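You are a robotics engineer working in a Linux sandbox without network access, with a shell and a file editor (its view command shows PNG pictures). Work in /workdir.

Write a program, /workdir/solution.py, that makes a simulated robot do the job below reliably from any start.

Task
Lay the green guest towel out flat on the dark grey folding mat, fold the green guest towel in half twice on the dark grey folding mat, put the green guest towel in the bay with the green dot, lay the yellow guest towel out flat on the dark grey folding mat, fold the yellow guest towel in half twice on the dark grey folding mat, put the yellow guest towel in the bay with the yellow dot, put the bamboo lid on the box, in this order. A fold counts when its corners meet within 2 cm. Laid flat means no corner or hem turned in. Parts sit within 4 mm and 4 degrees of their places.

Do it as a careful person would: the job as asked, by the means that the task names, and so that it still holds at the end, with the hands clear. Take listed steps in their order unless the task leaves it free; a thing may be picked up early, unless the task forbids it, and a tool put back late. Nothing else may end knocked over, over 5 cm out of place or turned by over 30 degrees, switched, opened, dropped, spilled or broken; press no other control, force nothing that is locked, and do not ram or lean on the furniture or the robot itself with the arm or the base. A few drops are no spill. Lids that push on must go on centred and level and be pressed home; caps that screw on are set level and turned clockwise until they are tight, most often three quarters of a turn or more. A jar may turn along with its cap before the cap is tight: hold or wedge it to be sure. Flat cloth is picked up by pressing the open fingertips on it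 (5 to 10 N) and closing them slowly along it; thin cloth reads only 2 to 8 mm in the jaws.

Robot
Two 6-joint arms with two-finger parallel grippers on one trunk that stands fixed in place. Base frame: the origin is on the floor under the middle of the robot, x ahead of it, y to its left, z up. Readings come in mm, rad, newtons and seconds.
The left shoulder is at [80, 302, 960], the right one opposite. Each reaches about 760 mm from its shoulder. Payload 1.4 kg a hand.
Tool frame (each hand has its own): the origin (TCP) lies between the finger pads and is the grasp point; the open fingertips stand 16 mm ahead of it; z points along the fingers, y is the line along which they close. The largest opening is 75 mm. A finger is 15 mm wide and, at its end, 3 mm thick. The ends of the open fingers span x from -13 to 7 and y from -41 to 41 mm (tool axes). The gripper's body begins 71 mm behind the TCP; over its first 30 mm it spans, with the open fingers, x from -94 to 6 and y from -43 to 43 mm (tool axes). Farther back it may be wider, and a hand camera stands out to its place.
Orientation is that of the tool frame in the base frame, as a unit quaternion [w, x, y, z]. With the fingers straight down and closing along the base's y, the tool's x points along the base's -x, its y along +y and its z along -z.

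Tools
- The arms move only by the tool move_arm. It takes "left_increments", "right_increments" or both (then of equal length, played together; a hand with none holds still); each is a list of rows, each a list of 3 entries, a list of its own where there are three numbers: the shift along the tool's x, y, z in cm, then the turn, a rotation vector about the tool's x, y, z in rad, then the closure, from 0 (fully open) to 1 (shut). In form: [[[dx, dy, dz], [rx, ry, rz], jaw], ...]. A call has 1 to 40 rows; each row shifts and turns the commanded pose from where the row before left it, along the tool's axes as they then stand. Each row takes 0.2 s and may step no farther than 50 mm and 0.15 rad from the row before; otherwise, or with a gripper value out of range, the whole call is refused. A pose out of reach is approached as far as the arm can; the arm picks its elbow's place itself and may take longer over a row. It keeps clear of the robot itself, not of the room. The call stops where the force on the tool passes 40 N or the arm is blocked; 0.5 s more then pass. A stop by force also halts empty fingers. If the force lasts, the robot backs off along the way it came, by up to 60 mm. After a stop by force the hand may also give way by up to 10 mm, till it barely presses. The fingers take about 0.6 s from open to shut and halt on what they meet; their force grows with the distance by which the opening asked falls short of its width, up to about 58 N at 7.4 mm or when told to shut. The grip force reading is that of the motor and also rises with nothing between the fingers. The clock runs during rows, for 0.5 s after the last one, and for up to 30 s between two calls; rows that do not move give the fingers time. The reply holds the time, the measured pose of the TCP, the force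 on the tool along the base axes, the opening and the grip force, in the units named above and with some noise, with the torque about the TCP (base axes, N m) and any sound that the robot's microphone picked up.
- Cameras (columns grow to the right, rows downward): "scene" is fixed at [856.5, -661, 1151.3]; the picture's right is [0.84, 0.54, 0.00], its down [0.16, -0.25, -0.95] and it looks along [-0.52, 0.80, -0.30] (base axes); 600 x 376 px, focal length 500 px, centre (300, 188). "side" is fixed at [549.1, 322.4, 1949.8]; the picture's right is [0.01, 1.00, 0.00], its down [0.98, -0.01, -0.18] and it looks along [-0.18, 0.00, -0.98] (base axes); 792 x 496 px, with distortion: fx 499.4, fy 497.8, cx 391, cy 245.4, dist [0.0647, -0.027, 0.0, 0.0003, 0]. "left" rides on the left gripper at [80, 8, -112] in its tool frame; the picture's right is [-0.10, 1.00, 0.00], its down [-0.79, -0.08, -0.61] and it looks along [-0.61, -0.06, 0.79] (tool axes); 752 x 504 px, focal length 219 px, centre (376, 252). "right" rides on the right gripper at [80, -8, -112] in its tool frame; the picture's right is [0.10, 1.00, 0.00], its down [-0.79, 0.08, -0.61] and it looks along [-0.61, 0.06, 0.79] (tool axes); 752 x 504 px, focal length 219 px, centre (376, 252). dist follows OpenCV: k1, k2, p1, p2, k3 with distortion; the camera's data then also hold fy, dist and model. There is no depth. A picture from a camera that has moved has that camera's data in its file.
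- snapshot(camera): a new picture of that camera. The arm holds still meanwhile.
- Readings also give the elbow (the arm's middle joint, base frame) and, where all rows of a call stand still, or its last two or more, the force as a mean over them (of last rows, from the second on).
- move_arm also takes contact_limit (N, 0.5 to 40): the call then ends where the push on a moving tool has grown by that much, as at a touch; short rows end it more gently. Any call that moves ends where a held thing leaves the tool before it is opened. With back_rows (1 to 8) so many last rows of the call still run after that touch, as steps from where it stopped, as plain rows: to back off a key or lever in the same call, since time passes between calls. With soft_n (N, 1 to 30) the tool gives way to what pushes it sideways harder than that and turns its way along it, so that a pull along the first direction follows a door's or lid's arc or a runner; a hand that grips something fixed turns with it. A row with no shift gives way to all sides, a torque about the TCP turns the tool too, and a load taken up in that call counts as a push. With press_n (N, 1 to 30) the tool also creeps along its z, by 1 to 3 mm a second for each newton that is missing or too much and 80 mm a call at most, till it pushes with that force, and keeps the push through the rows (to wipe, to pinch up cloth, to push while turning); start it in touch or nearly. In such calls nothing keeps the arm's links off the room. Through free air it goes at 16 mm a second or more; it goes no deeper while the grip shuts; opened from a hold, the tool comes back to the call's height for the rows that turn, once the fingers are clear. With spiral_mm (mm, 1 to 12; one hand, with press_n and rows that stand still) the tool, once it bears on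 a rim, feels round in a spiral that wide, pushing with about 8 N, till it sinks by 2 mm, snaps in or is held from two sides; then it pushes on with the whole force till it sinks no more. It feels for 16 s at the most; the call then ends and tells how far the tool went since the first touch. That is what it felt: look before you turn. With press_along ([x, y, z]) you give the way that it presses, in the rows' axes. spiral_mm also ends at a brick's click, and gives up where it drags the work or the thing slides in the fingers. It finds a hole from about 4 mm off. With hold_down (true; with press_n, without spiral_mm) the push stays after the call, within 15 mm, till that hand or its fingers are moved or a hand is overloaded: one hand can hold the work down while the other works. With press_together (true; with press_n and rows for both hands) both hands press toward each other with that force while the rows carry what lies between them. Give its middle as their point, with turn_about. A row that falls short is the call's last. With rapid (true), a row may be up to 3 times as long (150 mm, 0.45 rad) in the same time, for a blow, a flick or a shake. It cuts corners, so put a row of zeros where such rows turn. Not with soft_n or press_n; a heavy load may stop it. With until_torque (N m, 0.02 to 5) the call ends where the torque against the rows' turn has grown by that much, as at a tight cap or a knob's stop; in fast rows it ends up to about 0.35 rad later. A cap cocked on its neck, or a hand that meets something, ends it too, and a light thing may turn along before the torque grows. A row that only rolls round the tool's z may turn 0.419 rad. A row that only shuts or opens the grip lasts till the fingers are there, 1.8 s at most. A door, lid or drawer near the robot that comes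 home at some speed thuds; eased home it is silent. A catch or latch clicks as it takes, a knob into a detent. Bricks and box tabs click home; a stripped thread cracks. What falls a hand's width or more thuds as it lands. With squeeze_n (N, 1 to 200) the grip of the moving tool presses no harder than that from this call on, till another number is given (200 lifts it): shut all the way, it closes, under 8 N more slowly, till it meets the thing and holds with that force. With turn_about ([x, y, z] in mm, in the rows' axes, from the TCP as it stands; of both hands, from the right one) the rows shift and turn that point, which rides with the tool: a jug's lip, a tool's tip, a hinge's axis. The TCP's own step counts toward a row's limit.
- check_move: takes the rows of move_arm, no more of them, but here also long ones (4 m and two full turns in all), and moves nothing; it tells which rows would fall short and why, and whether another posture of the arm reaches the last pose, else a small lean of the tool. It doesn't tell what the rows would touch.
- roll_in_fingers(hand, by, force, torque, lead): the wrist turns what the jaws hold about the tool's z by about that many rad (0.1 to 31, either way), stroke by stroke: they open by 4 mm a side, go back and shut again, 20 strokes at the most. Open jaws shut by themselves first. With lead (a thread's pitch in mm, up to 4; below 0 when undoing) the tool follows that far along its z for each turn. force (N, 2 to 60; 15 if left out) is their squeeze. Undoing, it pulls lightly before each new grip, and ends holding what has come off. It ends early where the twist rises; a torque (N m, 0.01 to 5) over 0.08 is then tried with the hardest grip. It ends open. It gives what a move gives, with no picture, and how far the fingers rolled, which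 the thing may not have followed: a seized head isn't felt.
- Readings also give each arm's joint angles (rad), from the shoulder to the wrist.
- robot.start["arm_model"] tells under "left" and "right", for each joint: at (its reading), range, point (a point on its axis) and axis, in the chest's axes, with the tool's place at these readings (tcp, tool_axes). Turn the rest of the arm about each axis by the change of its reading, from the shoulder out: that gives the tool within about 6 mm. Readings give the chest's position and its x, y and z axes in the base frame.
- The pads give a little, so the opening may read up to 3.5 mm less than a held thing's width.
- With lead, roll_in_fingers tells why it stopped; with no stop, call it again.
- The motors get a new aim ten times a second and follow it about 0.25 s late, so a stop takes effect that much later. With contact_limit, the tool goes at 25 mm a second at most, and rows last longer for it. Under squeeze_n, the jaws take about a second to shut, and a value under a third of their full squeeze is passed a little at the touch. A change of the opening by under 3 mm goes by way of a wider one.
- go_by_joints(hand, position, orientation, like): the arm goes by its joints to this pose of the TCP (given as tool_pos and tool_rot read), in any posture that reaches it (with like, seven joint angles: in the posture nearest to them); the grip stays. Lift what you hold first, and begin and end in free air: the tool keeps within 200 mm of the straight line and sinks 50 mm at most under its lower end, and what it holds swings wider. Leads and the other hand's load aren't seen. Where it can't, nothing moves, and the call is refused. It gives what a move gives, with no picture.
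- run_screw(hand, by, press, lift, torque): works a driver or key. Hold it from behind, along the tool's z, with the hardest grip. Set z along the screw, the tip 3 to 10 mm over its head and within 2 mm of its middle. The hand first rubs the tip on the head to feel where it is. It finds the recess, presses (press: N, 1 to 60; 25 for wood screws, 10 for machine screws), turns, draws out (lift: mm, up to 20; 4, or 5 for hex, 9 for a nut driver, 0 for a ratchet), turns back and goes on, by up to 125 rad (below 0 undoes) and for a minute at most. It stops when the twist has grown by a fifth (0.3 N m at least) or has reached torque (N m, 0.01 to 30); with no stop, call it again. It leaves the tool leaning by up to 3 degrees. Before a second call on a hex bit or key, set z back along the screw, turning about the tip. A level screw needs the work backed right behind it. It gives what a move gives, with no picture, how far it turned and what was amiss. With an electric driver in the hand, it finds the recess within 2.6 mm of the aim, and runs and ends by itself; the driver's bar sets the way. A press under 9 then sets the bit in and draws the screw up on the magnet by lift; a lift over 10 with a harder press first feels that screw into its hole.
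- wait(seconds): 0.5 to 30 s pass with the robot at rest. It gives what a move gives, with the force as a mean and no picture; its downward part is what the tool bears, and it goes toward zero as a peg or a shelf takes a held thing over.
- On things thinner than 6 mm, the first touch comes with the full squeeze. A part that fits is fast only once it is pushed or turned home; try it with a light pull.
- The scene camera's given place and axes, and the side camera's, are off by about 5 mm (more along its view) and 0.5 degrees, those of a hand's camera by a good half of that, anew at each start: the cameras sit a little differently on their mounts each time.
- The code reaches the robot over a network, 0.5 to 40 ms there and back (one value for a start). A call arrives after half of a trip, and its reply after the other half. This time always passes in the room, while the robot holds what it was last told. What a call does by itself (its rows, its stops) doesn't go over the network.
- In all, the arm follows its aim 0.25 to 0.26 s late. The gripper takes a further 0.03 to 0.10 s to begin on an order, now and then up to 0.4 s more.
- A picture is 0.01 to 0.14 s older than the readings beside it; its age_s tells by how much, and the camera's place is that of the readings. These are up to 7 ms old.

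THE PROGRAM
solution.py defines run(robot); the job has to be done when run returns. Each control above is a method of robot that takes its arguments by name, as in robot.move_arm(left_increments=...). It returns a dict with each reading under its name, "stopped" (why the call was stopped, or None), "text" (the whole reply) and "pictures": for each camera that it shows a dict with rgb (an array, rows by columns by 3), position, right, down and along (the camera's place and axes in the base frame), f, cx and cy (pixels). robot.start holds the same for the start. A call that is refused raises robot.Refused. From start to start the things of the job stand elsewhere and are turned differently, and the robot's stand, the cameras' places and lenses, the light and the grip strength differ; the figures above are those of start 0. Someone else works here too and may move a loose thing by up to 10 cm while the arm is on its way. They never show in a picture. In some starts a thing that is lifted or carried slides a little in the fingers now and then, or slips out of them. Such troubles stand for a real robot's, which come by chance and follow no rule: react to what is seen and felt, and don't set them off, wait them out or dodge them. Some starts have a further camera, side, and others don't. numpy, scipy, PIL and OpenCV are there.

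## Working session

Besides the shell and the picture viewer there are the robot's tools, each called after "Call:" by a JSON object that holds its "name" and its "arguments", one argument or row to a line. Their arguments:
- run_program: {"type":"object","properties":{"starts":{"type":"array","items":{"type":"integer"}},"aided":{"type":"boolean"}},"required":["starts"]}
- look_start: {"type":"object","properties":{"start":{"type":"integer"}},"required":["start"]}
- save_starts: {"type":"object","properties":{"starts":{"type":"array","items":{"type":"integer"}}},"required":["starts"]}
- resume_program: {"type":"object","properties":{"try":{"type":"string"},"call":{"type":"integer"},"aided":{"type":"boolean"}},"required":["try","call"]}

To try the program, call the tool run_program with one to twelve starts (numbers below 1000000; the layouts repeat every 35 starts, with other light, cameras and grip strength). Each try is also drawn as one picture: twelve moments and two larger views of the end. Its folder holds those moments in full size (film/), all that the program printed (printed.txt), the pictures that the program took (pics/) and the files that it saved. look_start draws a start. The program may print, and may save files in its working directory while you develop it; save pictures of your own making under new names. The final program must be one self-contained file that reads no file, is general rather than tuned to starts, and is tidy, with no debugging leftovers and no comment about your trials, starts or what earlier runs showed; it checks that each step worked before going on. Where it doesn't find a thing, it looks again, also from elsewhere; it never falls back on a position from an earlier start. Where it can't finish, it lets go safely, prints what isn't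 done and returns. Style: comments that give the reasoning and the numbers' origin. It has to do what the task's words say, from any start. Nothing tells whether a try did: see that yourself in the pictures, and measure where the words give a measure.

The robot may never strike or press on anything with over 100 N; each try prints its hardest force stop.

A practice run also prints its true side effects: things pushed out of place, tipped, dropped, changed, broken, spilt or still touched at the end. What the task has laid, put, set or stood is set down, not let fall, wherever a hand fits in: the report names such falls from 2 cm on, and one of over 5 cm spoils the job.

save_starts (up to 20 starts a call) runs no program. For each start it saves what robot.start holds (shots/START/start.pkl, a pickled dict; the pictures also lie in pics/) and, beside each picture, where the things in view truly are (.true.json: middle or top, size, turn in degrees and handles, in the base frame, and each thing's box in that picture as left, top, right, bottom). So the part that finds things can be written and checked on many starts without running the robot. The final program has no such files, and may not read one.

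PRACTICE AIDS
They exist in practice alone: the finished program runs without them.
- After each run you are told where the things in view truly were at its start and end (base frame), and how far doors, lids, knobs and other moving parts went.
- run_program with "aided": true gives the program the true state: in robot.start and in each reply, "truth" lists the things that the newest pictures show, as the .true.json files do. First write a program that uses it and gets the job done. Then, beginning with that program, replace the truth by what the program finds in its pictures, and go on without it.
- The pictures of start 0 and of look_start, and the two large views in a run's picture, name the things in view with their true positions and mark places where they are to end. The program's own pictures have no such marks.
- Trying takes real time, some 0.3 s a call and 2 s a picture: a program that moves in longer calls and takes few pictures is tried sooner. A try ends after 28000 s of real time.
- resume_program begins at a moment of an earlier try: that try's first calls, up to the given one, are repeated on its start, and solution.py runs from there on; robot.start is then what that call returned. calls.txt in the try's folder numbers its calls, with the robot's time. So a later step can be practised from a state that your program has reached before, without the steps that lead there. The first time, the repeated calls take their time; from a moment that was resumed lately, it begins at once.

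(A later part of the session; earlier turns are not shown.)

```bash
cd /workdir && cat src/c_clear.py src/d_find.py
```

```text
# ---------------------------------------------------------------------------------------------
# Clearance
# ---------------------------------------------------------------------------------------------

BEAM_FRONT, BEAM_END, BEAM_TOP = 178.0, 430.0, 866.0       # the robot's own beam with its margin, as check_move reports it


class Block:
    """An upright block on the table: middle, turn, half sizes, and the height of its top."""

    def __init__(self, middle, yaw, half, top):
        self.p, self.yaw, self.R, self.half, self.top = at(middle, TABLE), yaw, rot(UP * yaw), vec(*half), top

    def local(self, points):
        return (points - self.p) @ self.R

    def point(self, x, y, z=0.0):
        return self.p + self.R @ vec(x, y, z)

    def covers(self, points, margin=0.0):
        return (np.abs(self.local(points)[..., :2]) <= self.half + margin).all(-1)

    def corners(self):
        return np.array([self.point(*(self.half * (x, y)), z) for x in (-1, 1) for y in (-1, 1) for z in (0, self.top - TABLE)])

    def gap(self, points):
        """Distance from the nearest of the points; negative inside."""
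        over = np.c_[np.abs(self.local(points)[:, :2]) - self.half, points[:, 2] - self.top]
        return float((np.linalg.norm(np.maximum(over, 0), axis=1) + np.minimum(over.max(1), 0)).min())


def hand_points(p, R, width):
    """Points on the outside of the fingers, the gripper's body and the camera."""
    t = np.linspace(0, 1, 7)[:, None]
    wedge = np.vstack([(1 - t) * (x0, 3, 16) + t * (x1, 24, -60) for x0, x1 in ((7, 7), (-3, -44), (-13, -94))])
    wedge[:, 1] += width / 2
    camera = Arm.CAMERA + vec((20, 0, 0), (0, 25, 0), (0, -25, 0), (-35, 0, 0))
    return np.vstack([wedge, wedge * (1, -1, 1), camera]) @ R.T + p


def camera_height(p, R):
    """Over the table; the camera's housing reaches some 20 mm round its middle."""
    return (p + R @ Arm.CAMERA)[2] - 20 - TABLE


def arm_balls(arm, p, R):
    """The hand, wrist and forearm as a row of balls: their middles and radii."""
    elbow, hinge, wrist = arm.chain(p, R)[0][2:5]
    hand = vec((-3, 0, 0), (-20, 0, -35), (-15, 20, -75), (-15, -20, -75), (-68, 20, -75), (-68, -20, -75),
               (-44, 0, -125), (30, 0, -112), Arm.CAMERA) @ R.T + p
    forearm = [hinge + (elbow - hinge) * t for t in (0, 0.3, 0.6)]
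    return np.vstack([hand, wrist, forearm]), vec(25, 38, 44, 44, 44, 44, 38, 15, 29, 48, 50, 42, 42)


def arms_gap(first, second):
    """Free distance between two sets of balls."""
    return float((np.linalg.norm(first[0][:, None] - second[0], axis=2) - first[1][:, None] - second[1]).min())


def clears_beam(p, R, width):
    points = hand_points(p, R, width)
    return not ((points[:, 0] < BEAM_FRONT) & (np.abs(points[:, 1]) < BEAM_END) & (points[:, 2] < BEAM_TOP)).any()


def touching(spot, R, height=0.0):
    """The TCP's place when the fingertips are this high over a spot of the table."""
    return at(spot, TABLE + height) - R[:, 2] * TIP


def can_stand(arm, p, R, blocks, width, push=0.0):
    """Whether the hand reaches this pose and the one 25 mm over it, clear of the beam and the blocks."""
    error = arm.tool_error(p, R)
    return (all(arm.chain(*nudged(p + UP * rise, R, -error))[2] > 0.1 for rise in (0, 25))
            and all(block.gap(hand_points(p, R, width)) > 4 for block in blocks)
            and clears_beam(*arm.command_for(p, R, push), width))


def level_lean(arm, spot, yaw, blocks, width, lean=0.0, height=0.0):
    """The lean, as near to the given one as can be, with which both fingertips stand on a spot; else None.

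    The hand leans about its closing line only, which keeps the tips level. Past 0.75 rad the camera would
    come down on the table.
    """
    leans = sorted(np.arange(-0.45, 0.76, 0.075), key=lambda angle: abs(angle - lean))
    for angle in leans:
        R = facing(yaw, angle)
        p = touching(spot, R, height)
        if arm.chain(p, R)[2] > 0 and can_stand(arm, p, R, blocks, width, PINCH_PUSH):
            return angle
    return None


# ---------------------------------------------------------------------------------------------
# Moving
# ---------------------------------------------------------------------------------------------

class Way:
    """A waypoint. What is left out stays as it was; width is the opening in mm, push in N."""

    def __init__(self, p=None, R=None, width=None, push=None):
        self.p, self.R, self.width, self.push = p, R, width, push

    def after(self, last):
        return Way(*(old if new is None else new for new, old in zip(vars(self).values(), vars(last).values())))

    def toward(self, end, t):
        return Way(self.p + (end.p - self.p) * t, self.R @ rot(rotvec(self.R.T @ end.R) * t),
                   self.width + (end.width - self.width) * t, self.push + (end.push - self.push) * t)


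def commands_along(arm, path):
    """The commands that take an arm along a path of true poses, the first of which is its present one."""
    return [Way(*arm.command, path[0].width, 0)] + [Way(*arm.command_for(way.p, way.R, way.push), way.width, 0)
                                                    for way in path[1:]]


def row(here, there):
    """The row of move_arm that leads from one command to the next."""
    return [(here.R.T @ (there.p - here.p) / 10).tolist(), rotvec(here.R.T @ there.R).tolist(),
            float(np.clip(1 - there.width / OPEN, 0, 1))]


class Body:
    """Moves both arms along waypoints given as true poses, and takes their pictures."""

    blocks = ()

    def __init__(self, robot):
        self.robot = robot
        self.reply = robot.start
        self.left, self.right = self.arms = [Arm(name, robot.start) for name in HANDS]

    def other(self, arm):
        return self.right if arm is self.left else self.left

    def plan(self, ways, step=45.0, rows=1):
        """One pose per row for each arm; each leg takes at least so many rows (0.2 s each) of at most step mm."""
        ways = {arm: way if isinstance(way, list) else [way] for arm, way in ways.items()}
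        paths = {arm: [Way(*arm.goal, OPEN * (1 - arm.jaw), arm.push)] for arm in ways}
        for leg in range(max(map(len, ways.values()))):
            ends = {arm: (way[leg] if leg < len(way) else Way()).after(paths[arm][-1]) for arm, way in ways.items()}
            count = int(np.ceil(max(max(rows, np.linalg.norm(end.p - paths[arm][-1].p) / step,
                                        np.linalg.norm(rotvec(paths[arm][-1].R.T @ end.R)) / max(0.135, step / 333))
                                    for arm, end in ends.items())))
            for arm, end in ends.items():
                paths[arm] += [paths[arm][-1].toward(end, (k + 1) / count) for k in range(count)]
        for arm, path in paths.items():
            for way in path[1:]:
                way.R = arm.leaned(way.p, way.R, room=0.05)
            gaps = [min([camera_height(way.p, way.R)] + [block.gap(hand_points(way.p, way.R, way.width))
                                                         for block in self.blocks]) for way in path]
            if min(gaps[1:]) < min(0, gaps[0] - 1):
                raise Trouble(f"the {arm.name} hand would hit something")
        gaps = [arms_gap(*(arm_balls(arm, paths[arm][k].p, paths[arm][k].R) if arm in paths else arm_balls(arm, *arm.goal)
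                           for arm in self.arms)) for k in range(len(next(iter(paths.values()))))]
        if min(gaps[1:]) < min(-4, gaps[0] - 3):
            raise Trouble("the arms would meet")
        return paths

    def allows(self, ways):
        """Whether these waypoints keep clear of the things on the table and, as the robot says, of the robot."""
        try:
            self.plan(ways)
            rows = {}
            for arm, path in self.plan(ways, step=150).items():
                path = commands_along(arm, path)
                rows[arm.name + "_increments"] = [row(a, b) for a, b in zip(path, path[1:])]
            return "would fall short" not in self.robot.check_move(**rows)["text"]
        except (Trouble, self.robot.Refused):
            return False

    def move(self, ways, step=45.0, rows=1, rest=0, **options):
        """ways: {arm: Way or list of Ways}, played together; rest rows follow for the arms to come to a stand."""
        paths = self.plan(ways, step, rows)
        for arm, path in paths.items():
            if np.linalg.norm(path[-1].p - path[0].p) > 100:
                arm.trim = np.zeros(6)
        self.play({arm: commands_along(arm, path) for arm, path in paths.items()}, rest, options)
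        for arm, path in paths.items():
            arm.goal, arm.push = (path[-1].p, path[-1].R), path[-1].push

    def settle(self, arms, tolerance=1.5):
        """Friction leaves a hand up to a centimetre off its goal: add what is missing to the command."""
        for _ in range(5):
            misses = {arm: np.r_[arm.goal[0] - arm.pose[0], rotvec(arm.goal[1] @ arm.pose[1].T)] for arm in arms}
            misses = {arm: miss for arm, miss in misses.items()
                      if np.linalg.norm(miss[:3]) > tolerance or np.linalg.norm(miss[3:]) > 0.015 * tolerance}
            if not misses:
                return
            for arm, miss in misses.items():
                arm.trim = np.clip(arm.trim + miss, *np.outer((-1, 1), (30, 30, 30, 0.1, 0.1, 0.1)))
            self.move({arm: Way() for arm in misses})

    def play(self, commands, rest, options):
        """Send commanded poses as rows, split where they exceed a row's 50 mm or 0.15 rad."""
        rows = {arm: [] for arm in commands}
        for k in range(1, len(next(iter(commands.values())))):
            legs = {arm: path[k - 1:k + 1] for arm, path in commands.items()}
            parts = int(np.ceil(max(max(np.linalg.norm(b.p - a.p) / 49.5, np.linalg.norm(rotvec(a.R.T @ b.R)) / 0.148, 1)
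                                    for a, b in legs.values())))
            for arm, (a, b) in legs.items():
                rows[arm] += [row(a.toward(b, part / parts), a.toward(b, (part + 1) / parts)) for part in range(parts)]
        for arm in rows:
            rows[arm] += [[[0, 0, 0], [0, 0, 0], rows[arm][-1][2]]] * rest
        for first in range(0, len(next(iter(rows.values()))), 40):
            self.call("move_arm", **{arm.name + "_increments": r[first:first + 40] for arm, r in rows.items()}, **options)
            for arm in rows:
                arm.jaw = rows[arm][first:first + 40][-1][2]
            why = self.reply["stopped"] or ("as far as the arm can" in self.reply["text"] and "out of reach")
            if why:
                self.call("move_arm", **{arm.name + "_increments": [[[0, 0, 0], [0, 0, 0], arm.jaw]] * 2 for arm in rows})
                for arm in rows:
                    arm.resync()
                raise Trouble(f"a move ended early: {why}")
        for arm, path in commands.items():
            arm.command = path[-1].p, path[-1].R

    def call(self, control, **arguments):
        try:
            self.reply = getattr(self.robot, control)(**arguments)
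        except self.robot.Refused as refusal:
            raise Trouble(f"refused: {refusal}") from None
        for arm in self.arms:
            arm.read(self.reply)

    def hand_view(self, arm, picture=None):
        """A picture of the arm's camera, with its own hand and the other arm blanked."""
        view = View(picture or self.robot.snapshot(camera=arm.name)["pictures"][arm.name])
        other = self.other(arm)
        corners = np.vstack([np.eye(3), -np.eye(3)]) * 1.4
        view.hide(hand_hulls(*arm.reading, arm.width) + hand_hulls(*other.reading, other.width)
                  + [middle + radius * corners for middle, radius in zip(*arm_balls(other, *other.reading))])
        return view


# ---------------------------------------------------------------------------------------------
# Finding things
# ---------------------------------------------------------------------------------------------

class Map:
    """A square-celled grid on a level plane; rows run along the block's x, columns along its y."""

    def __init__(self, block, cell):
        self.block, self.cell = block, cell
        x, y = (np.arange(-half, half + cell / 2, cell) for half in block.half)
        self.points = at(block.p, block.top) + x[:, None, None] * block.R[:, 0] + y[:, None] * block.R[:, 1]

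    def colours(self, view):
        return view.sample(view.pixels(self.points))

    def place(self, cells):
        """Base-frame points of (row, column) pairs."""
        return self.points[0, 0] + self.cell * np.asarray(cells, float) @ self.block.R[:, :2].T

    def cells(self, points):
        return (points - self.points[0, 0]) @ self.block.R[:, :2] / self.cell

    def read(self, image, points):
        return ndimage.map_coordinates(image, np.moveaxis(self.cells(points), -1, 0), order=1, mode="nearest")


def best_rectangle(grid, inside, around, half, yaws, band=25.0):
    """The rectangle that gathers the most of inside within it and of around in a band round it."""
    reach = int((np.hypot(*half) + band) / grid.cell) + 1
    cells = np.mgrid[-reach:reach + 1, -reach:reach + 1].transpose(1, 2, 0) * grid.cell
    best = -np.inf, None, None
    for yaw in yaws:
        beyond = (np.abs(cells @ (grid.block.R.T @ rot(UP * yaw))[:2, :2]) - half).max(2)
        within = ramp(beyond, grid.cell / 2, -grid.cell / 2)
        score = sum(cv2.filter2D(np.float32(image), -1, np.float32(weights), borderType=cv2.BORDER_CONSTANT)
                    for image, weights in ((inside, within), (around, ramp(beyond - band, grid.cell / 2, -grid.cell / 2) - within))) / within.sum()
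        if score.max() > best[0]:
            best = float(score.max()), grid.points.reshape(-1, 3)[score.argmax()], yaw
    return best


def shifted(image, offset):
    """The image as seen from offset (rows, columns) further on."""
    return cv2.warpAffine(image, vec((1, 0, -offset[1]), (0, 1, -offset[0])), image.shape[1::-1], borderValue=(np.nan,) * 3)


def find_mat(views):
    """The mat's rough pose, and the share of its border that supports it.

    A hand camera's place is not yet known to better than 25 mm on the table, so each edge may be that far off.
    """
    grid = Map(Block(vec(450, 50), 0, (450, 700), TABLE), 4.0)
    count = 24
    evidence = np.zeros((count,) + grid.points.shape[:2], np.float32)
    for view in views:
        colours = cv2.GaussianBlur(grid.colours(view), (3, 3), 0.6)
        for k in range(count):
            step = heading(2 * np.pi * k / count)[:2]
            inside = shifted(colours, -2 * step)
            light, greener, bluer = tints(shifted(colours, 2 * step) - inside)
            edge = ramp(light, 0.1, 0.25) * ramp(greener, 0.03, 0.08) * ramp(bluer, 0.04, 0.1) * (bluer < 0.3)
            edge = np.nan_to_num(edge * (np.abs(tints(inside)[2] - 0.05) < 0.2) * (np.abs(tints(inside)[1] - 0.03) < 0.13))
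            straight = np.nan_to_num(np.mean([shifted(edge, step[::-1] * (t, -t)) for t in range(-6, 7, 2)], 0)) ** 2
            evidence[k] += cv2.GaussianBlur(cv2.dilate(straight, np.ones((5, 5))), (0, 0), 3) / len(views)
    evidence = np.sqrt(evidence)
    best = 0, None
    for yaw in np.radians(np.arange(-75, 76, 1.5)):
        outline = Outline(rectangle(*MAT, 0, MAT_EDGE)).placed(np.zeros(3), rot(UP * yaw))
        score = np.mean([np.nan_to_num(shifted(evidence[round(bearing(np.cross(along, UP)) * count / (2 * np.pi)) % count],
                                               np.rint(point[:2] / grid.cell)))
                         for point, along in zip(outline.points[1::3], outline.along[1::3])], 0)
        if score.max() > best[0]:
            best = float(score.max()), Block(grid.points.reshape(-1, 3)[score.argmax()], yaw, MAT, TABLE)
    return best[::-1]


def find_case(views, area, top, without=(), flat=False):
    """The rough pose of a bamboo rectangle of the box's size, and its score (1 at best).

    The walls of the box seem to lean differently in each view, so only what all views take for bamboo counts;
    for the flat lid it is what most of them do.
    """
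    grid = Map(Block(area.p, area.yaw, area.half, top), 4.0)
    colours = [cv2.GaussianBlur(grid.colours(view), (3, 3), 0.6) for view in views]
    wood = np.ma.masked_invalid([np.maximum(bamboo(c), 0.6 * green(c)) for c in colours])
    wood = (np.ma.median(wood, 0) if flat else wood.min(0)).filled(np.nan)
    inside, around = np.nan_to_num(2 * wood - 1), np.nan_to_num(0.5 - wood)
    for block in without:
        inside[block.covers(grid.points, -20)] = -1
    score, middle, yaw = best_rectangle(grid, inside, around, CASE, area.yaw + np.radians(np.arange(-90, 90, 3)))
    return Block(middle, yaw, CASE, top), score


def refine_case(views, case, foot, spread=10.0):
    """Fit the outline of the box or the lid to its edges. Returns it with its uncertainty in mm.

    A side that faces the camera ends at its foot, one that faces away at its top.
    """
    covariance = np.diag(vec(spread, spread, 0.01, 1e-4, 1e-4, spread / 200) ** 2)
    for view in views:
        eye = case.local(view.p)
        lines = []
        for a, b, kind in rectangle(*case.half, 0, BAMBOO_EDGE):
            faces = np.cross(np.subtract(b, a), UP) @ (eye - a) > 0
            lines.append((at(a, (foot if faces else case.top) - TABLE), at(b, (foot if faces else case.top) - TABLE), kind))
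        change, information, fits = align(view, Outline(lines).placed(case.p, case.R), case.p, np.zeros(6), covariance)
        if fits >= 12:
            case = Block(case.p - change[:3], case.yaw - change[5], case.half, case.top)
            # Views differ by about a millimetre, however many edges they show.
            blur = np.diag(vec(1, 1, 1, 0.004, 0.004, 0.004) ** 2)
            covariance = np.linalg.inv(np.linalg.inv(covariance) + np.linalg.inv(np.linalg.inv(information) + blur))
    return case, float(np.sqrt(np.linalg.eigvalsh(covariance[:2, :2]).max()))


def green_dots(views, case):
    """How much of a green dot shows in the middle of either half of a case, from -x to +x."""
    dots = []
    for x in (-BAY, BAY):
        grid = Map(Block(case.point(x, 0), case.yaw, (45, 45), BOX_FLOOR), 3.0)
        dots.append(max(np.nansum(green(grid.colours(view))) * 9 / (np.pi * 25 ** 2) for view in views))
    return dots
```

```bash
cd /workdir && cat src/e_cloth.py src/f_look.py
```

```text
# ---------------------------------------------------------------------------------------------
# The towel's outline
# ---------------------------------------------------------------------------------------------

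SPACING = 2.0       # mm between the points of an outline


def line_through(points):
    """A point and the direction of the best line, pointing from the first point to the last, and the scatter."""
    middle = points.mean(0)
    _, spread, axes = np.linalg.svd(points - middle, full_matrices=False)
    return middle, axes[0] * np.sign(axes[0] @ (points[-1] - points[0])), spread[1] / np.sqrt(len(points))


def crossing(first, second):
    (p, d), (q, e) = first[:2], second[:2]
    return p + d * np.cross(q - p, e)[2] / np.cross(d, e)[2]


class Corner:
    """A point of the outline that juts out: one of the towel's own corners, or just the end of a fold."""

    def __init__(self, shape, index, reach):
        self.index = index
        sides = [line_through(shape.at(index + way * np.arange(3, max(7, min(20, room - 2)))))
                 for way, room in zip((-1, 1), reach)]
        self.angle = float(np.arccos(np.clip(sides[0][1] @ sides[1][1], -1, 1)))
        self.inward = unit(sides[0][1] + sides[1][1])
        self.tip = crossing(*sides) if 0.3 < self.angle < 2.8 else shape.at(index)
        self.blunt = float(np.linalg.norm(shape.at(index + np.arange(-5, 6)) - self.tip, axis=1).min())
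        if self.blunt > 8:
            self.tip = shape.at(index)
        self.wavy = max(side[2] for side in sides)
        fan = np.array([self.tip + rot(UP * turn * self.angle) @ self.inward * radius
                        for radius in (14, 20, 26, 32, 38, 44) for turn in (-0.25, -0.12, 0, 0.12, 0.25)])
        self.shading = float(np.std(shape.grid.read(shape.light, fan)))
        self.hidden = bool(shape.grid.read(shape.near_unseen, self.tip[None])[0] > 0.5)
        self.odds = (np.exp(-((self.angle - 1.53) / 0.45) ** 2 - (self.blunt / 6) ** 2 - (self.wavy / 1.5) ** 2
                            - (self.shading / 0.15) ** 2) * (0.2 if self.hidden else 1))


class Shape:
    """A towel as seen from above: its outline, anticlockwise, and the corners of that."""

    def __init__(self, grid, cover, light):
        self.grid, self.light = grid, light
        self.near_unseen = np.float32(ndimage.binary_dilation(np.isnan(cover), iterations=int(10 / grid.cell)))
        cover = cv2.GaussianBlur(np.nan_to_num(cover), (0, 0), 1.2 / grid.cell)
        labels, count = ndimage.label(ndimage.binary_opening(cover > 0.5, iterations=2))
        sizes = np.bincount(labels.ravel())[1:] * grid.cell ** 2
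        if not count or sizes.max() < 5000:
            raise Trouble("the towel is not in sight")
        self.mask = ndimage.binary_fill_holes(ndimage.binary_dilation(labels == sizes.argmax() + 1, iterations=3)
                                              & (cover > 0.5))
        self.area = self.mask.sum() * grid.cell ** 2
        self.middle = at(grid.place(ndimage.center_of_mass(self.mask)), TABLE)
        contours = cv2.findContours(np.uint8(self.mask), cv2.RETR_EXTERNAL, cv2.CHAIN_APPROX_NONE)[0]
        points = grid.place(max(contours, key=len)[:, 0, ::-1])
        points[:, 2] = TABLE
        points = ndimage.gaussian_filter1d(points, 1.5 / grid.cell, axis=0, mode="wrap")
        if np.cross(points - self.middle, np.roll(points, -1, 0) - self.middle)[:, 2].sum() < 0:
            points = points[::-1]
        way = np.r_[0, np.cumsum(np.linalg.norm(np.roll(points, -1, 0) - points, axis=1))]
        self.outline = np.array([np.interp(np.arange(0, way[-1], SPACING), way[:-1], column, period=way[-1])
                                 for column in points.T]).T
        self.whole = grid.read(self.near_unseen, self.outline).mean() < 0.02
        self.turn = self.turning(8)
        peaks = np.flatnonzero((np.abs(self.turn) > 0.55)
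                               & (np.abs(self.turn) == ndimage.maximum_filter1d(np.abs(self.turn), 13, mode="wrap")))
        gaps = (np.roll(peaks, -1) - peaks - 1) % len(self.outline) + 1
        self.corners = [Corner(self, peak, (gaps[k - 1], gaps[k])) for k, peak in enumerate(peaks) if self.turn[peak] > 0]

    def at(self, index):
        return self.outline[index % len(self.outline)]

    def turning(self, reach):
        before = self.outline - np.roll(self.outline, reach, 0)
        after = np.roll(self.outline, -reach, 0) - self.outline
        return np.arctan2(np.cross(before, after)[:, 2], (before * after).sum(1))

    def square(self):
        """The four corners, anticlockwise, if the towel lies open with none turned in; else None."""
        corners = sorted(sorted(self.corners, key=lambda corner: -corner.odds)[:4], key=lambda corner: corner.index)
        if len(corners) < 4 or any(abs(c.angle - np.pi / 2) > 0.5 or c.blunt > 7 for c in corners):
            return None
        tips = np.array([corner.tip for corner in corners])
        sides = np.linalg.norm(tips - np.roll(tips, 1, 0), axis=1)
        spanned = np.cross(tips[2] - tips[0], tips[3] - tips[1])[2] / 2
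        return tips if sides.min() > 0.75 * TOWEL and sides.max() < 1.08 * TOWEL and abs(self.area / spanned - 1) < 0.08 else None

    def side(self, yaw):
        """The points, in order, of the side that faces about yaw."""
        out = heading(yaw)
        normals = np.cross(np.roll(self.outline, -4, 0) - np.roll(self.outline, 4, 0), UP)
        points = self.outline[(normals @ out > 0.85 * np.linalg.norm(normals, axis=1))
                              & (self.outline @ out > (self.outline @ out).max() - 40)]
        if len(points) < 20:
            raise Trouble("the towel has no four straight sides")
        return points[np.argsort(points @ np.cross(UP, out))][4:-4]

    def rectangle(self, yaw):
        """The outline as a block whose x points to the side that faces about yaw, and its share of the block's area."""
        for _ in range(2):
            yaw = bearing(line_through(self.side(yaw))[1]) - np.pi / 2
        front, left, back, right = (np.median(self.side(out) @ heading(out)) for out in yaw + np.arange(4) * np.pi / 2)
        block = Block(rot(UP * yaw) @ vec(front - back, left - right, 0) / 2, yaw, ((front + back) / 2, (left + right) / 2), TABLE)
        return block, self.area / (4 * block.half.prod())

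    def hem(self, corner, way):
        """How many points the outline runs on from a corner (way: +1 or -1) without a kink or a bend."""
        indices = corner.index + way * np.arange(12, 1.15 * TOWEL / SPACING, dtype=int)
        steps = self.at(indices + 7) - self.at(indices - 7)
        bends = wrap(np.arctan2(steps[:, 1], steps[:, 0]) - bearing(steps[:20].sum(0)))
        straight = (np.abs(self.turn[indices % len(self.turn)]) < 0.5) & (np.abs(bends) < 0.45)
        return 12 + int(np.cumprod(straight).sum())

    def folded(self):
        """Whether it is a neat rectangle of half a towel's area or less."""
        sides = cv2.minAreaRect(np.float32(self.outline[:, :2]))[1]
        return 0.88 * sides[0] * sides[1] < self.area < 0.6 * TOWEL ** 2


def cloth(colours, colour):
    """1 for the towel of that colour (for yellow, bamboo too), 0 for the mat and the table."""
    return green(colours) if colour == "green" else ramp(colours[..., 1] - colours[..., 2], 0.1, 0.6)


def at_fingertip(arm, view, second, colour):
    """Whether the towel's colour shows below either fingertip, while a second view shows none on the table behind."""
    p, R = arm.pose
    tips = vec((0, arm.width / 2, TIP), (0, -arm.width / 2, TIP)) @ R.T + p
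    near = tips[:, None] - vec(*itertools.product((-12, 0, 12), (-12, 0, 12), (15, 25, 35, 45, 60, 80)))
    behind = view.p + (near - view.p) * (view.p[2] - TABLE) / np.maximum(view.p[2] - near[..., 2:], 1)
    own, other = (cloth(v.sample(v.pixels(points)), colour) for v, points in ((view, near), (second, behind)))
    return bool(((own > 0.5) & (other < 0.3)).mean(1).max() > 0.3)


def towel_shape(views, colour, area, blocks, height=5.0):
    """The outline of the towel of that colour within an area of the table. What lies higher seems to shift from
    view to view, so only what all views take for towel counts."""
    grid = Map(Block(area.p, area.yaw, area.half, TABLE + height), 1.25)
    covers, lights = [], []
    for view in views:
        colours = grid.colours(view.without(blocks))
        light, greener, bluer = tints(colours)
        grey = (np.abs(greener - 0.03) < 0.1) & (np.abs(bluer - 0.05) < 0.15) & (light < np.nanmedian(light) + 0.1)
        if grey.sum() > 2000:
            colours = colours - np.median(colours[grey], 0)       # the mat sets the white balance
        covers.append(cloth(colours, colour))
        lights.append(colours.mean(2))
    seen = np.maximum(np.isfinite(lights).sum(0), 1)
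    return Shape(grid, np.fmin.reduce(covers), np.nansum(lights, 0) / seen)


class Closeup:
    """The open corner of a folded towel in one picture, from about above it. The origin is where the top layer's
    corner is expected; the coordinates (mm) run toward the hems and toward the open end."""

    STEPS = np.arange(-100, 45, 0.5)

    def __init__(self, view, colour, origin, hems, end, boxed):
        self.view, self.origin, self.axes = view, origin, np.array([hems, end])
        colours = view.sample(view.pixels(origin + self.STEPS[:, None, None] * hems + self.STEPS[:, None] * end))
        self.seen = np.isfinite(colours[..., 0])
        middle = np.ix_(*[np.abs(self.STEPS + 42) < 15] * 2)
        beyond = self.seen & (np.abs(np.maximum.outer(self.STEPS, self.STEPS) - 19) < 5)
        if not (self.seen[middle].any() and beyond.any()):
            raise Trouble("the towel's corner is hidden")
        colours = np.nan_to_num(colours - np.nanmedian(colours[middle], (0, 1)))
        self.light = cv2.GaussianBlur(colours.mean(2), (0, 0), 1.2)
        _, greener, bluer = tints(cv2.GaussianBlur(colours, (0, 0), 1.8))
        # Bamboo is redder than the yellow towel, whose shaded layers are redder too but also less blue.
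        tint = np.minimum(greener, greener - bluer) if colour == "green" else greener - 0.25 * bluer if boxed else -bluer
        cover = tint > (0.5 if boxed else 0.65) * np.median(tint[beyond])
        labels = ndimage.label(ndimage.binary_opening(cover & self.seen, iterations=3))[0]
        self.mask = ndimage.binary_fill_holes(labels == np.bincount(labels[middle].ravel(), minlength=2)[1:].argmax() + 1)
        if self.mask[middle].sum() < 0.5 * self.seen[middle].sum() or self.mask[beyond].mean() > 0.5:
            raise Trouble("the folded towel is not where it was laid")

    def read(self, image, points):
        return ndimage.map_coordinates(np.float32(image), np.moveaxis((points - self.STEPS[0]) * 2, -1, 0), order=1, mode="nearest")

    def top_edge(self, axis, other):
        """Where on that axis the innermost line lies across which it gets darker outward. The top layer's edge makes
        a step of 0.2 or more within 2 mm; wrinkles and grain stay under 0.085. The lines tried are 26 mm long and end
        4 mm short of a place on the other axis."""
        offsets, slopes, along = np.arange(-55, 35, 0.5), np.linspace(-0.5, 0.5, 21), np.linspace(-13, 13, 24)
        across = offsets[:, None, None] + slopes[:, None] * along
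        points = np.stack(np.broadcast_arrays(across, along + other - 17)[::1 - 2 * axis], -1)
        light = self.read(np.where(self.mask, self.light, self.light - 0.3), points)
        strength = np.percentile(ndimage.maximum_filter1d(light[:-4] - light[4:], 3, axis=0), 30, axis=2)
        best = strength.max(1)
        clear = np.flatnonzero((best > 0.085) & (best == ndimage.maximum_filter1d(best, 5)))
        if not len(clear):
            raise Trouble("the towel's top layer cannot be made out")
        return offsets[clear[0]] + 17 * slopes[strength[clear[0]].argmax()]

    def tips(self):
        """The points at which the outline juts out toward the hems and the end."""
        contour = max(cv2.findContours(np.uint8(self.mask), cv2.RETR_EXTERNAL, cv2.CHAIN_APPROX_NONE)[0], key=len)
        points = ndimage.gaussian_filter1d(contour[:, 0, ::-1] / 2 + self.STEPS[0], 1.5, axis=0, mode="wrap")
        sides = [np.roll(points, way, 0) - points for way in (-10, 10)]
        jut = -sum(side / np.maximum(np.linalg.norm(side, axis=1, keepdims=True), 0.1) for side in sides)
        sharp = np.linalg.norm(jut, axis=1)         # 1.4 at a right angle
        outward = ((self.read(ndimage.minimum_filter(self.seen, 15), points) > 0.9) & (self.read(self.mask, points - 2 * jut) > 0.5)
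                   & (jut.sum(1) > 1.1 * sharp) & (sharp > 0.4) & (points > -70).all(1))
        if not outward.any():
            raise Trouble("the towel's corner cannot be made out")
        outmost = points[outward][points[outward].sum(1).argmax()]
        near = outward & (np.linalg.norm(points - outmost, axis=1) < 30) & (sharp > 0.65)
        return [outmost, *points[near & (sharp == ndimage.maximum_filter1d(sharp, 11, mode="wrap"))]]

    def corners(self, drop):
        """The top layer's corner, and those that show of the layers that lie by about drop below it."""
        top = vec(0, -25)
        for axis in (0, 1, 0, 1):
            top[axis] = self.top_edge(axis, top[1 - axis])
        lower, eye = np.array(self.tips()), self.view.p - self.origin
        lower = lower + (lower - self.axes @ eye) * drop / eye[2]
        return self.origin + np.vstack([top, lower]) @ self.axes


def farthest(points):
    return max(dist(a, b) for a in points for b in points)


# ---------------------------------------------------------------------------------------------
# Looking round
# ---------------------------------------------------------------------------------------------

def aside(arm):
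    """Where a hand waits: high on its own side, out of the other one's way."""
    p = vec(270, 360 * arm.side, 1000)
    return Way(p, arm.downward(p, 0, 0.2))


class Watcher(Body):
    """Knows where the mat, the box, the lid and the towels are."""

    def __init__(self, robot):
        super().__init__(robot)
        self.mat = self.work = self.box = self.lid = None
        self.places, self.outlines = {}, {}
        self.waiting = None         # the colour of a towel that lies on the mat until its turn comes
        self.obstacles = None

    @property
    def blocks(self):
        """What the hands must keep clear of."""
        return [block for block in (self.box, self.lid) if block] if self.obstacles is None else self.obstacles

    @contextlib.contextmanager
    def among(self, blocks):
        """Keep clear of these blocks only, for a while."""
        self.obstacles = blocks
        try:
            yield
        finally:
            self.obstacles = None

    def look(self, arm):
        return placed_view(arm, self.hand_view(arm), self.mat)

    def get_bearings(self):
        """Find the mat, calibrate both arms on it, and find the box, the lid and the towels."""
        views = [self.hand_view(self.arms[HANDS.index(name)], picture) if name in HANDS else View(picture)
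                 for name, picture in self.robot.start["pictures"].items()]
        for x, y, yaw in ((280, 200, -0.2), (280, 320, 0.5), (330, 130, -0.6)):
            self.move({arm: Way(p := vec(x, y * arm.side, 1020), arm.downward(p, yaw * arm.side, 0.3), OPEN)
                       for arm in self.arms}, rest=1)
            views += [self.hand_view(arm) for arm in self.arms]
            self.mat, support = find_mat(views)
            if support > 0.3:
                break
        else:
            raise Trouble("the mat was not found")
        self.work = self.choose_work()
        views = self.survey(self.work.p)
        # Unlike postures let the errors of the single joints be told apart.
        for x, y, z, yaw, lean in ((-70, 130, 150, -1.3, 0.1), (30, 120, 190, -0.7, 0.5), (40, 160, 150, 0.3, 0.45),
                                   (-110, 230, 260, 0.3, 0.15)):
            self.move({arm: Way(p := arm.nearer(self.work.point(x, y * arm.side, z), 0.6),
                                arm.downward(p, self.work.yaw + yaw * arm.side, lean)) for arm in self.arms}, rest=1)
            views += [self.look(arm) for arm in self.arms]
        for side in (0, 1, -1):
            if side:
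                views += self.survey(self.mat.point(0, 300 * side))
            with contextlib.suppress(Trouble):
                self.find_box_and_lid(views)
                break
        else:
            raise Trouble("the box and its lid were not found")
        for colour in COLOURS:
            self.places[colour] = self.mat.p
            with contextlib.suppress(Trouble):
                self.outline_in(views[:2], colour)

    def around_mat(self):
        return Block(self.mat.p, self.mat.yaw, self.mat.half + (110, 90), TABLE)

    def choose_work(self):
        """The square of the mat where each hand best reaches its side of a towel. The hands need 60 mm beside the box;
        while another towel waits, the square keeps to the box's half of the mat."""
        def cost(square):
            reach = max(dist(square.point(x, 100 * arm.side), arm.foot) for arm in self.arms for x in (-100, 100))
            near = square.corners()[:, 0].min()
            tight = sum(max(0, 60 - block.gap(square.corners())) for block in self.blocks)
            crowded = max(0, 85 - self.mat.local(square.p)[1] * self.boxward(self.mat)) if self.waiting else 0
            return reach + 2 * max(0, 295 - near) + 2 * tight + 1.5 * crowded

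        return min((Block(self.mat.point(x, y), self.mat.yaw + turn, (TOWEL / 2, TOWEL / 2), TABLE)
                    for x in range(-40, 41, 10) for y in range(-105, 106, 10) for turn in (0, -np.pi / 2, np.pi / 2)), key=cost)

    def boxward(self, block):
        """1 if the box stands to the left of that block, -1 if to its right."""
        return 1 if block.local(self.box.p)[1] > 0 else -1

    def whole_table(self):
        return Block(self.mat.p, self.mat.yaw, self.mat.half + (200, 400), TABLE)

    def find_box_and_lid(self, views):
        """Both are bamboo rectangles of one size; the box is the one with a green dot on its floor."""
        guess = find_case(views, self.whole_table(), BOX_SEEN, [self.mat])[0]
        if max(green_dots(views, guess)) < 0.3:
            guess = find_case(views, self.whole_table(), BOX_SEEN, [self.mat, guess])[0]
        box = refine_case(views, Block(guess.p, guess.yaw, CASE, BOX_TOP), TABLE, 20)[0]
        dots = green_dots(views, box)
        if max(dots) < 0.3:
            raise Trouble("the box with its dots was not found")
        self.box = Block(box.p, box.yaw + np.pi * (dots[1] > dots[0]), CASE, BOX_TOP)        # green lies toward -x
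        self.lid = self.lid_in(views, self.whole_table(), 0, [self.mat, self.box])

    def box_in(self, views):
        """The box near where it was last seen; its dots may be covered by now."""
        area = Block(self.box.p, self.box.yaw, (330, 250), TABLE)
        guess, score = find_case(views, area, BOX_SEEN)
        if score < 0.6:
            raise Trouble("the box was not found")
        yaw = self.box.yaw + wrap(guess.yaw - self.box.yaw, np.pi)
        box, doubt = refine_case(views, Block(guess.p, yaw, CASE, BOX_TOP), TABLE, 12)
        self.note("box", box, score, doubt)
        if doubt > 2.5:
            raise Trouble("the box's edges were not found")
        return box

    def lid_in(self, views, area, rise, without):
        """The lid within an area; rise is the height of what it lies on."""
        guess, score = find_case(views, area, TABLE + rise + PLUG + PLATE, without, flat=True)
        lid, doubt = refine_case(views, guess, TABLE + rise + PLUG, 8)
        self.note("lid", lid, score, doubt)
        if score < 0.55 or doubt > 2.5:
            raise Trouble("the lid was not found")
        return lid

    def survey(self, target, turn=0.0, close=False):
        """A picture by each hand, which shows 240 mm round the target (close: 150 mm) short of the fingers."""
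        height, back = (900, 10) if close else (1045, 92)
        ways = {}
        for arm in self.arms:
            yaw = self.work.yaw + turn - 0.2 * arm.side
            p = at(target, height) - back * heading(yaw) + 115 * arm.side * heading(self.work.yaw + np.pi / 2)
            p = arm.nearer(vec(max(p[0], 270), p[1], p[2]), 0.45)
            # The camera stands 110 mm behind and 85 mm over the TCP; the target is to show well short of the fingers.
            sight = np.arctan2((target - p) @ heading(yaw) + 110, p[2] + 85 - TABLE)
            ways[arm] = Way(p, arm.downward(p, yaw, np.clip(sight - 0.15, 0.2, 0.55)), OPEN, 0)
        self.reach(ways)
        return [self.look(arm) for arm in self.arms]

    def peer(self, target, offset, height):
        """A picture of the target by whichever hand best holds its camera this high over a place offset from it."""
        eye = at(target + offset, TABLE + height)
        options = []
        for arm, turn, lean in itertools.product(self.arms, np.arange(-2.0, 2.1, 0.25), (-0.25, 0, 0.25)):
            with contextlib.suppress(Trouble):
                R = facing(arm.outward(eye) + turn, lean)
                for _ in range(2):
                    R = arm.leaned(eye - R @ Arm.CAMERA, R, room=0.2)
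                p = eye - R @ Arm.CAMERA
                behind, beside, depth = (target - eye) @ R
                # The picture begins 0.19 rad short of the tool's z, and the fingers hide it from 0.55 rad on.
                seen = np.arctan2(-behind, depth)
                if -0.04 < seen < 0.42 and abs(beside) < 0.8 * depth and can_stand(arm, p, R, self.blocks, OPEN):
                    options.append((abs(seen - 0.25) + 0.1 * abs(turn) + dist(p, arm.foot) / 2000, arm, Way(p, R, OPEN, 0)))
        for _, arm, way in sorted(options, key=lambda option: option[0])[:12:2]:
            if route := self.route({arm: way}):
                self.move(route, rest=1)
                return self.look(arm)
        raise Trouble("no camera can be held over the folded towel")

    def route(self, ways, then=()):
        """Waypoints through free air to these poses, after which the poses in then can follow; None if there are none.

        A hand that has no part in it is put aside. The arms go at once if they pass each other, else one makes way.
        """
        ways = {arm: ways.get(arm) or aside(arm) for arm in self.arms}
        high = {arm: Way(at(arm.goal[0], max(arm.goal[0][2], 880))) for arm in self.arms}
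        routes = [{arm: [ways[arm]] for arm in self.arms}, {arm: [high[arm], ways[arm]] for arm in self.arms}]
        routes += [{arm: [high[arm], Way(), ways[arm], Way()], other: [high[other], aside(other), Way(), ways[other]]}
                   for arm, other in (self.arms, self.arms[::-1])]
        for route in routes:
            if self.allows({arm: route[arm] + [poses.get(arm, Way()) for poses in then] for arm in self.arms}):
                return route
        return None

    def reach(self, ways):
        route = self.route(ways)
        if route is None:
            raise Trouble("no free way for the arms")
        self.move(route, rest=1)

    def towel(self, colour, close=False):
        """The towel's outline. If part of it is hidden, it is looked at from elsewhere as well."""
        views, shape = [], None
        clinging = dict.fromkeys(self.arms, 0)
        for turn, fallback in ((0, self.places[colour]), (0.35, self.mat.point(0, 130)), (-0.35, self.mat.point(0, -130))):
            views += self.survey(shape.middle if shape else fallback, turn, close and not turn)
            pair = [view.without(self.blocks) for view in views[-2:]]
            for arm, view, second in zip(self.arms, pair, pair[::-1]):
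                clinging[arm] += at_fingertip(arm, view, second, colour)
                if clinging[arm] == 2:
                    raise Snag(arm)
            if self.waiting not in (None, colour):
                with contextlib.suppress(Trouble):
                    self.outline_in(views, self.waiting)
            try:
                shape = self.outline_in(views, colour)
            except Trouble:
                continue
            if turn or (shape.whole and not any(clinging.values())):
                return shape
        raise Lost(f"the {colour} towel was not found")

    def outline_in(self, views, colour):
        shape = towel_shape(views, colour, self.around_mat(), self.blocks)
        self.places[colour], self.outlines[colour] = shape.middle, shape.outline
        return shape

    def apart_from_other(self, colour, spot):
        """How far a spot is from the outline of the other towel; negative on that towel."""
        return min((-cv2.pointPolygonTest(np.float32(outline[:, :2]), tuple(spot[:2]), True)
                    for name, outline in self.outlines.items() if name != colour), default=np.inf)
```

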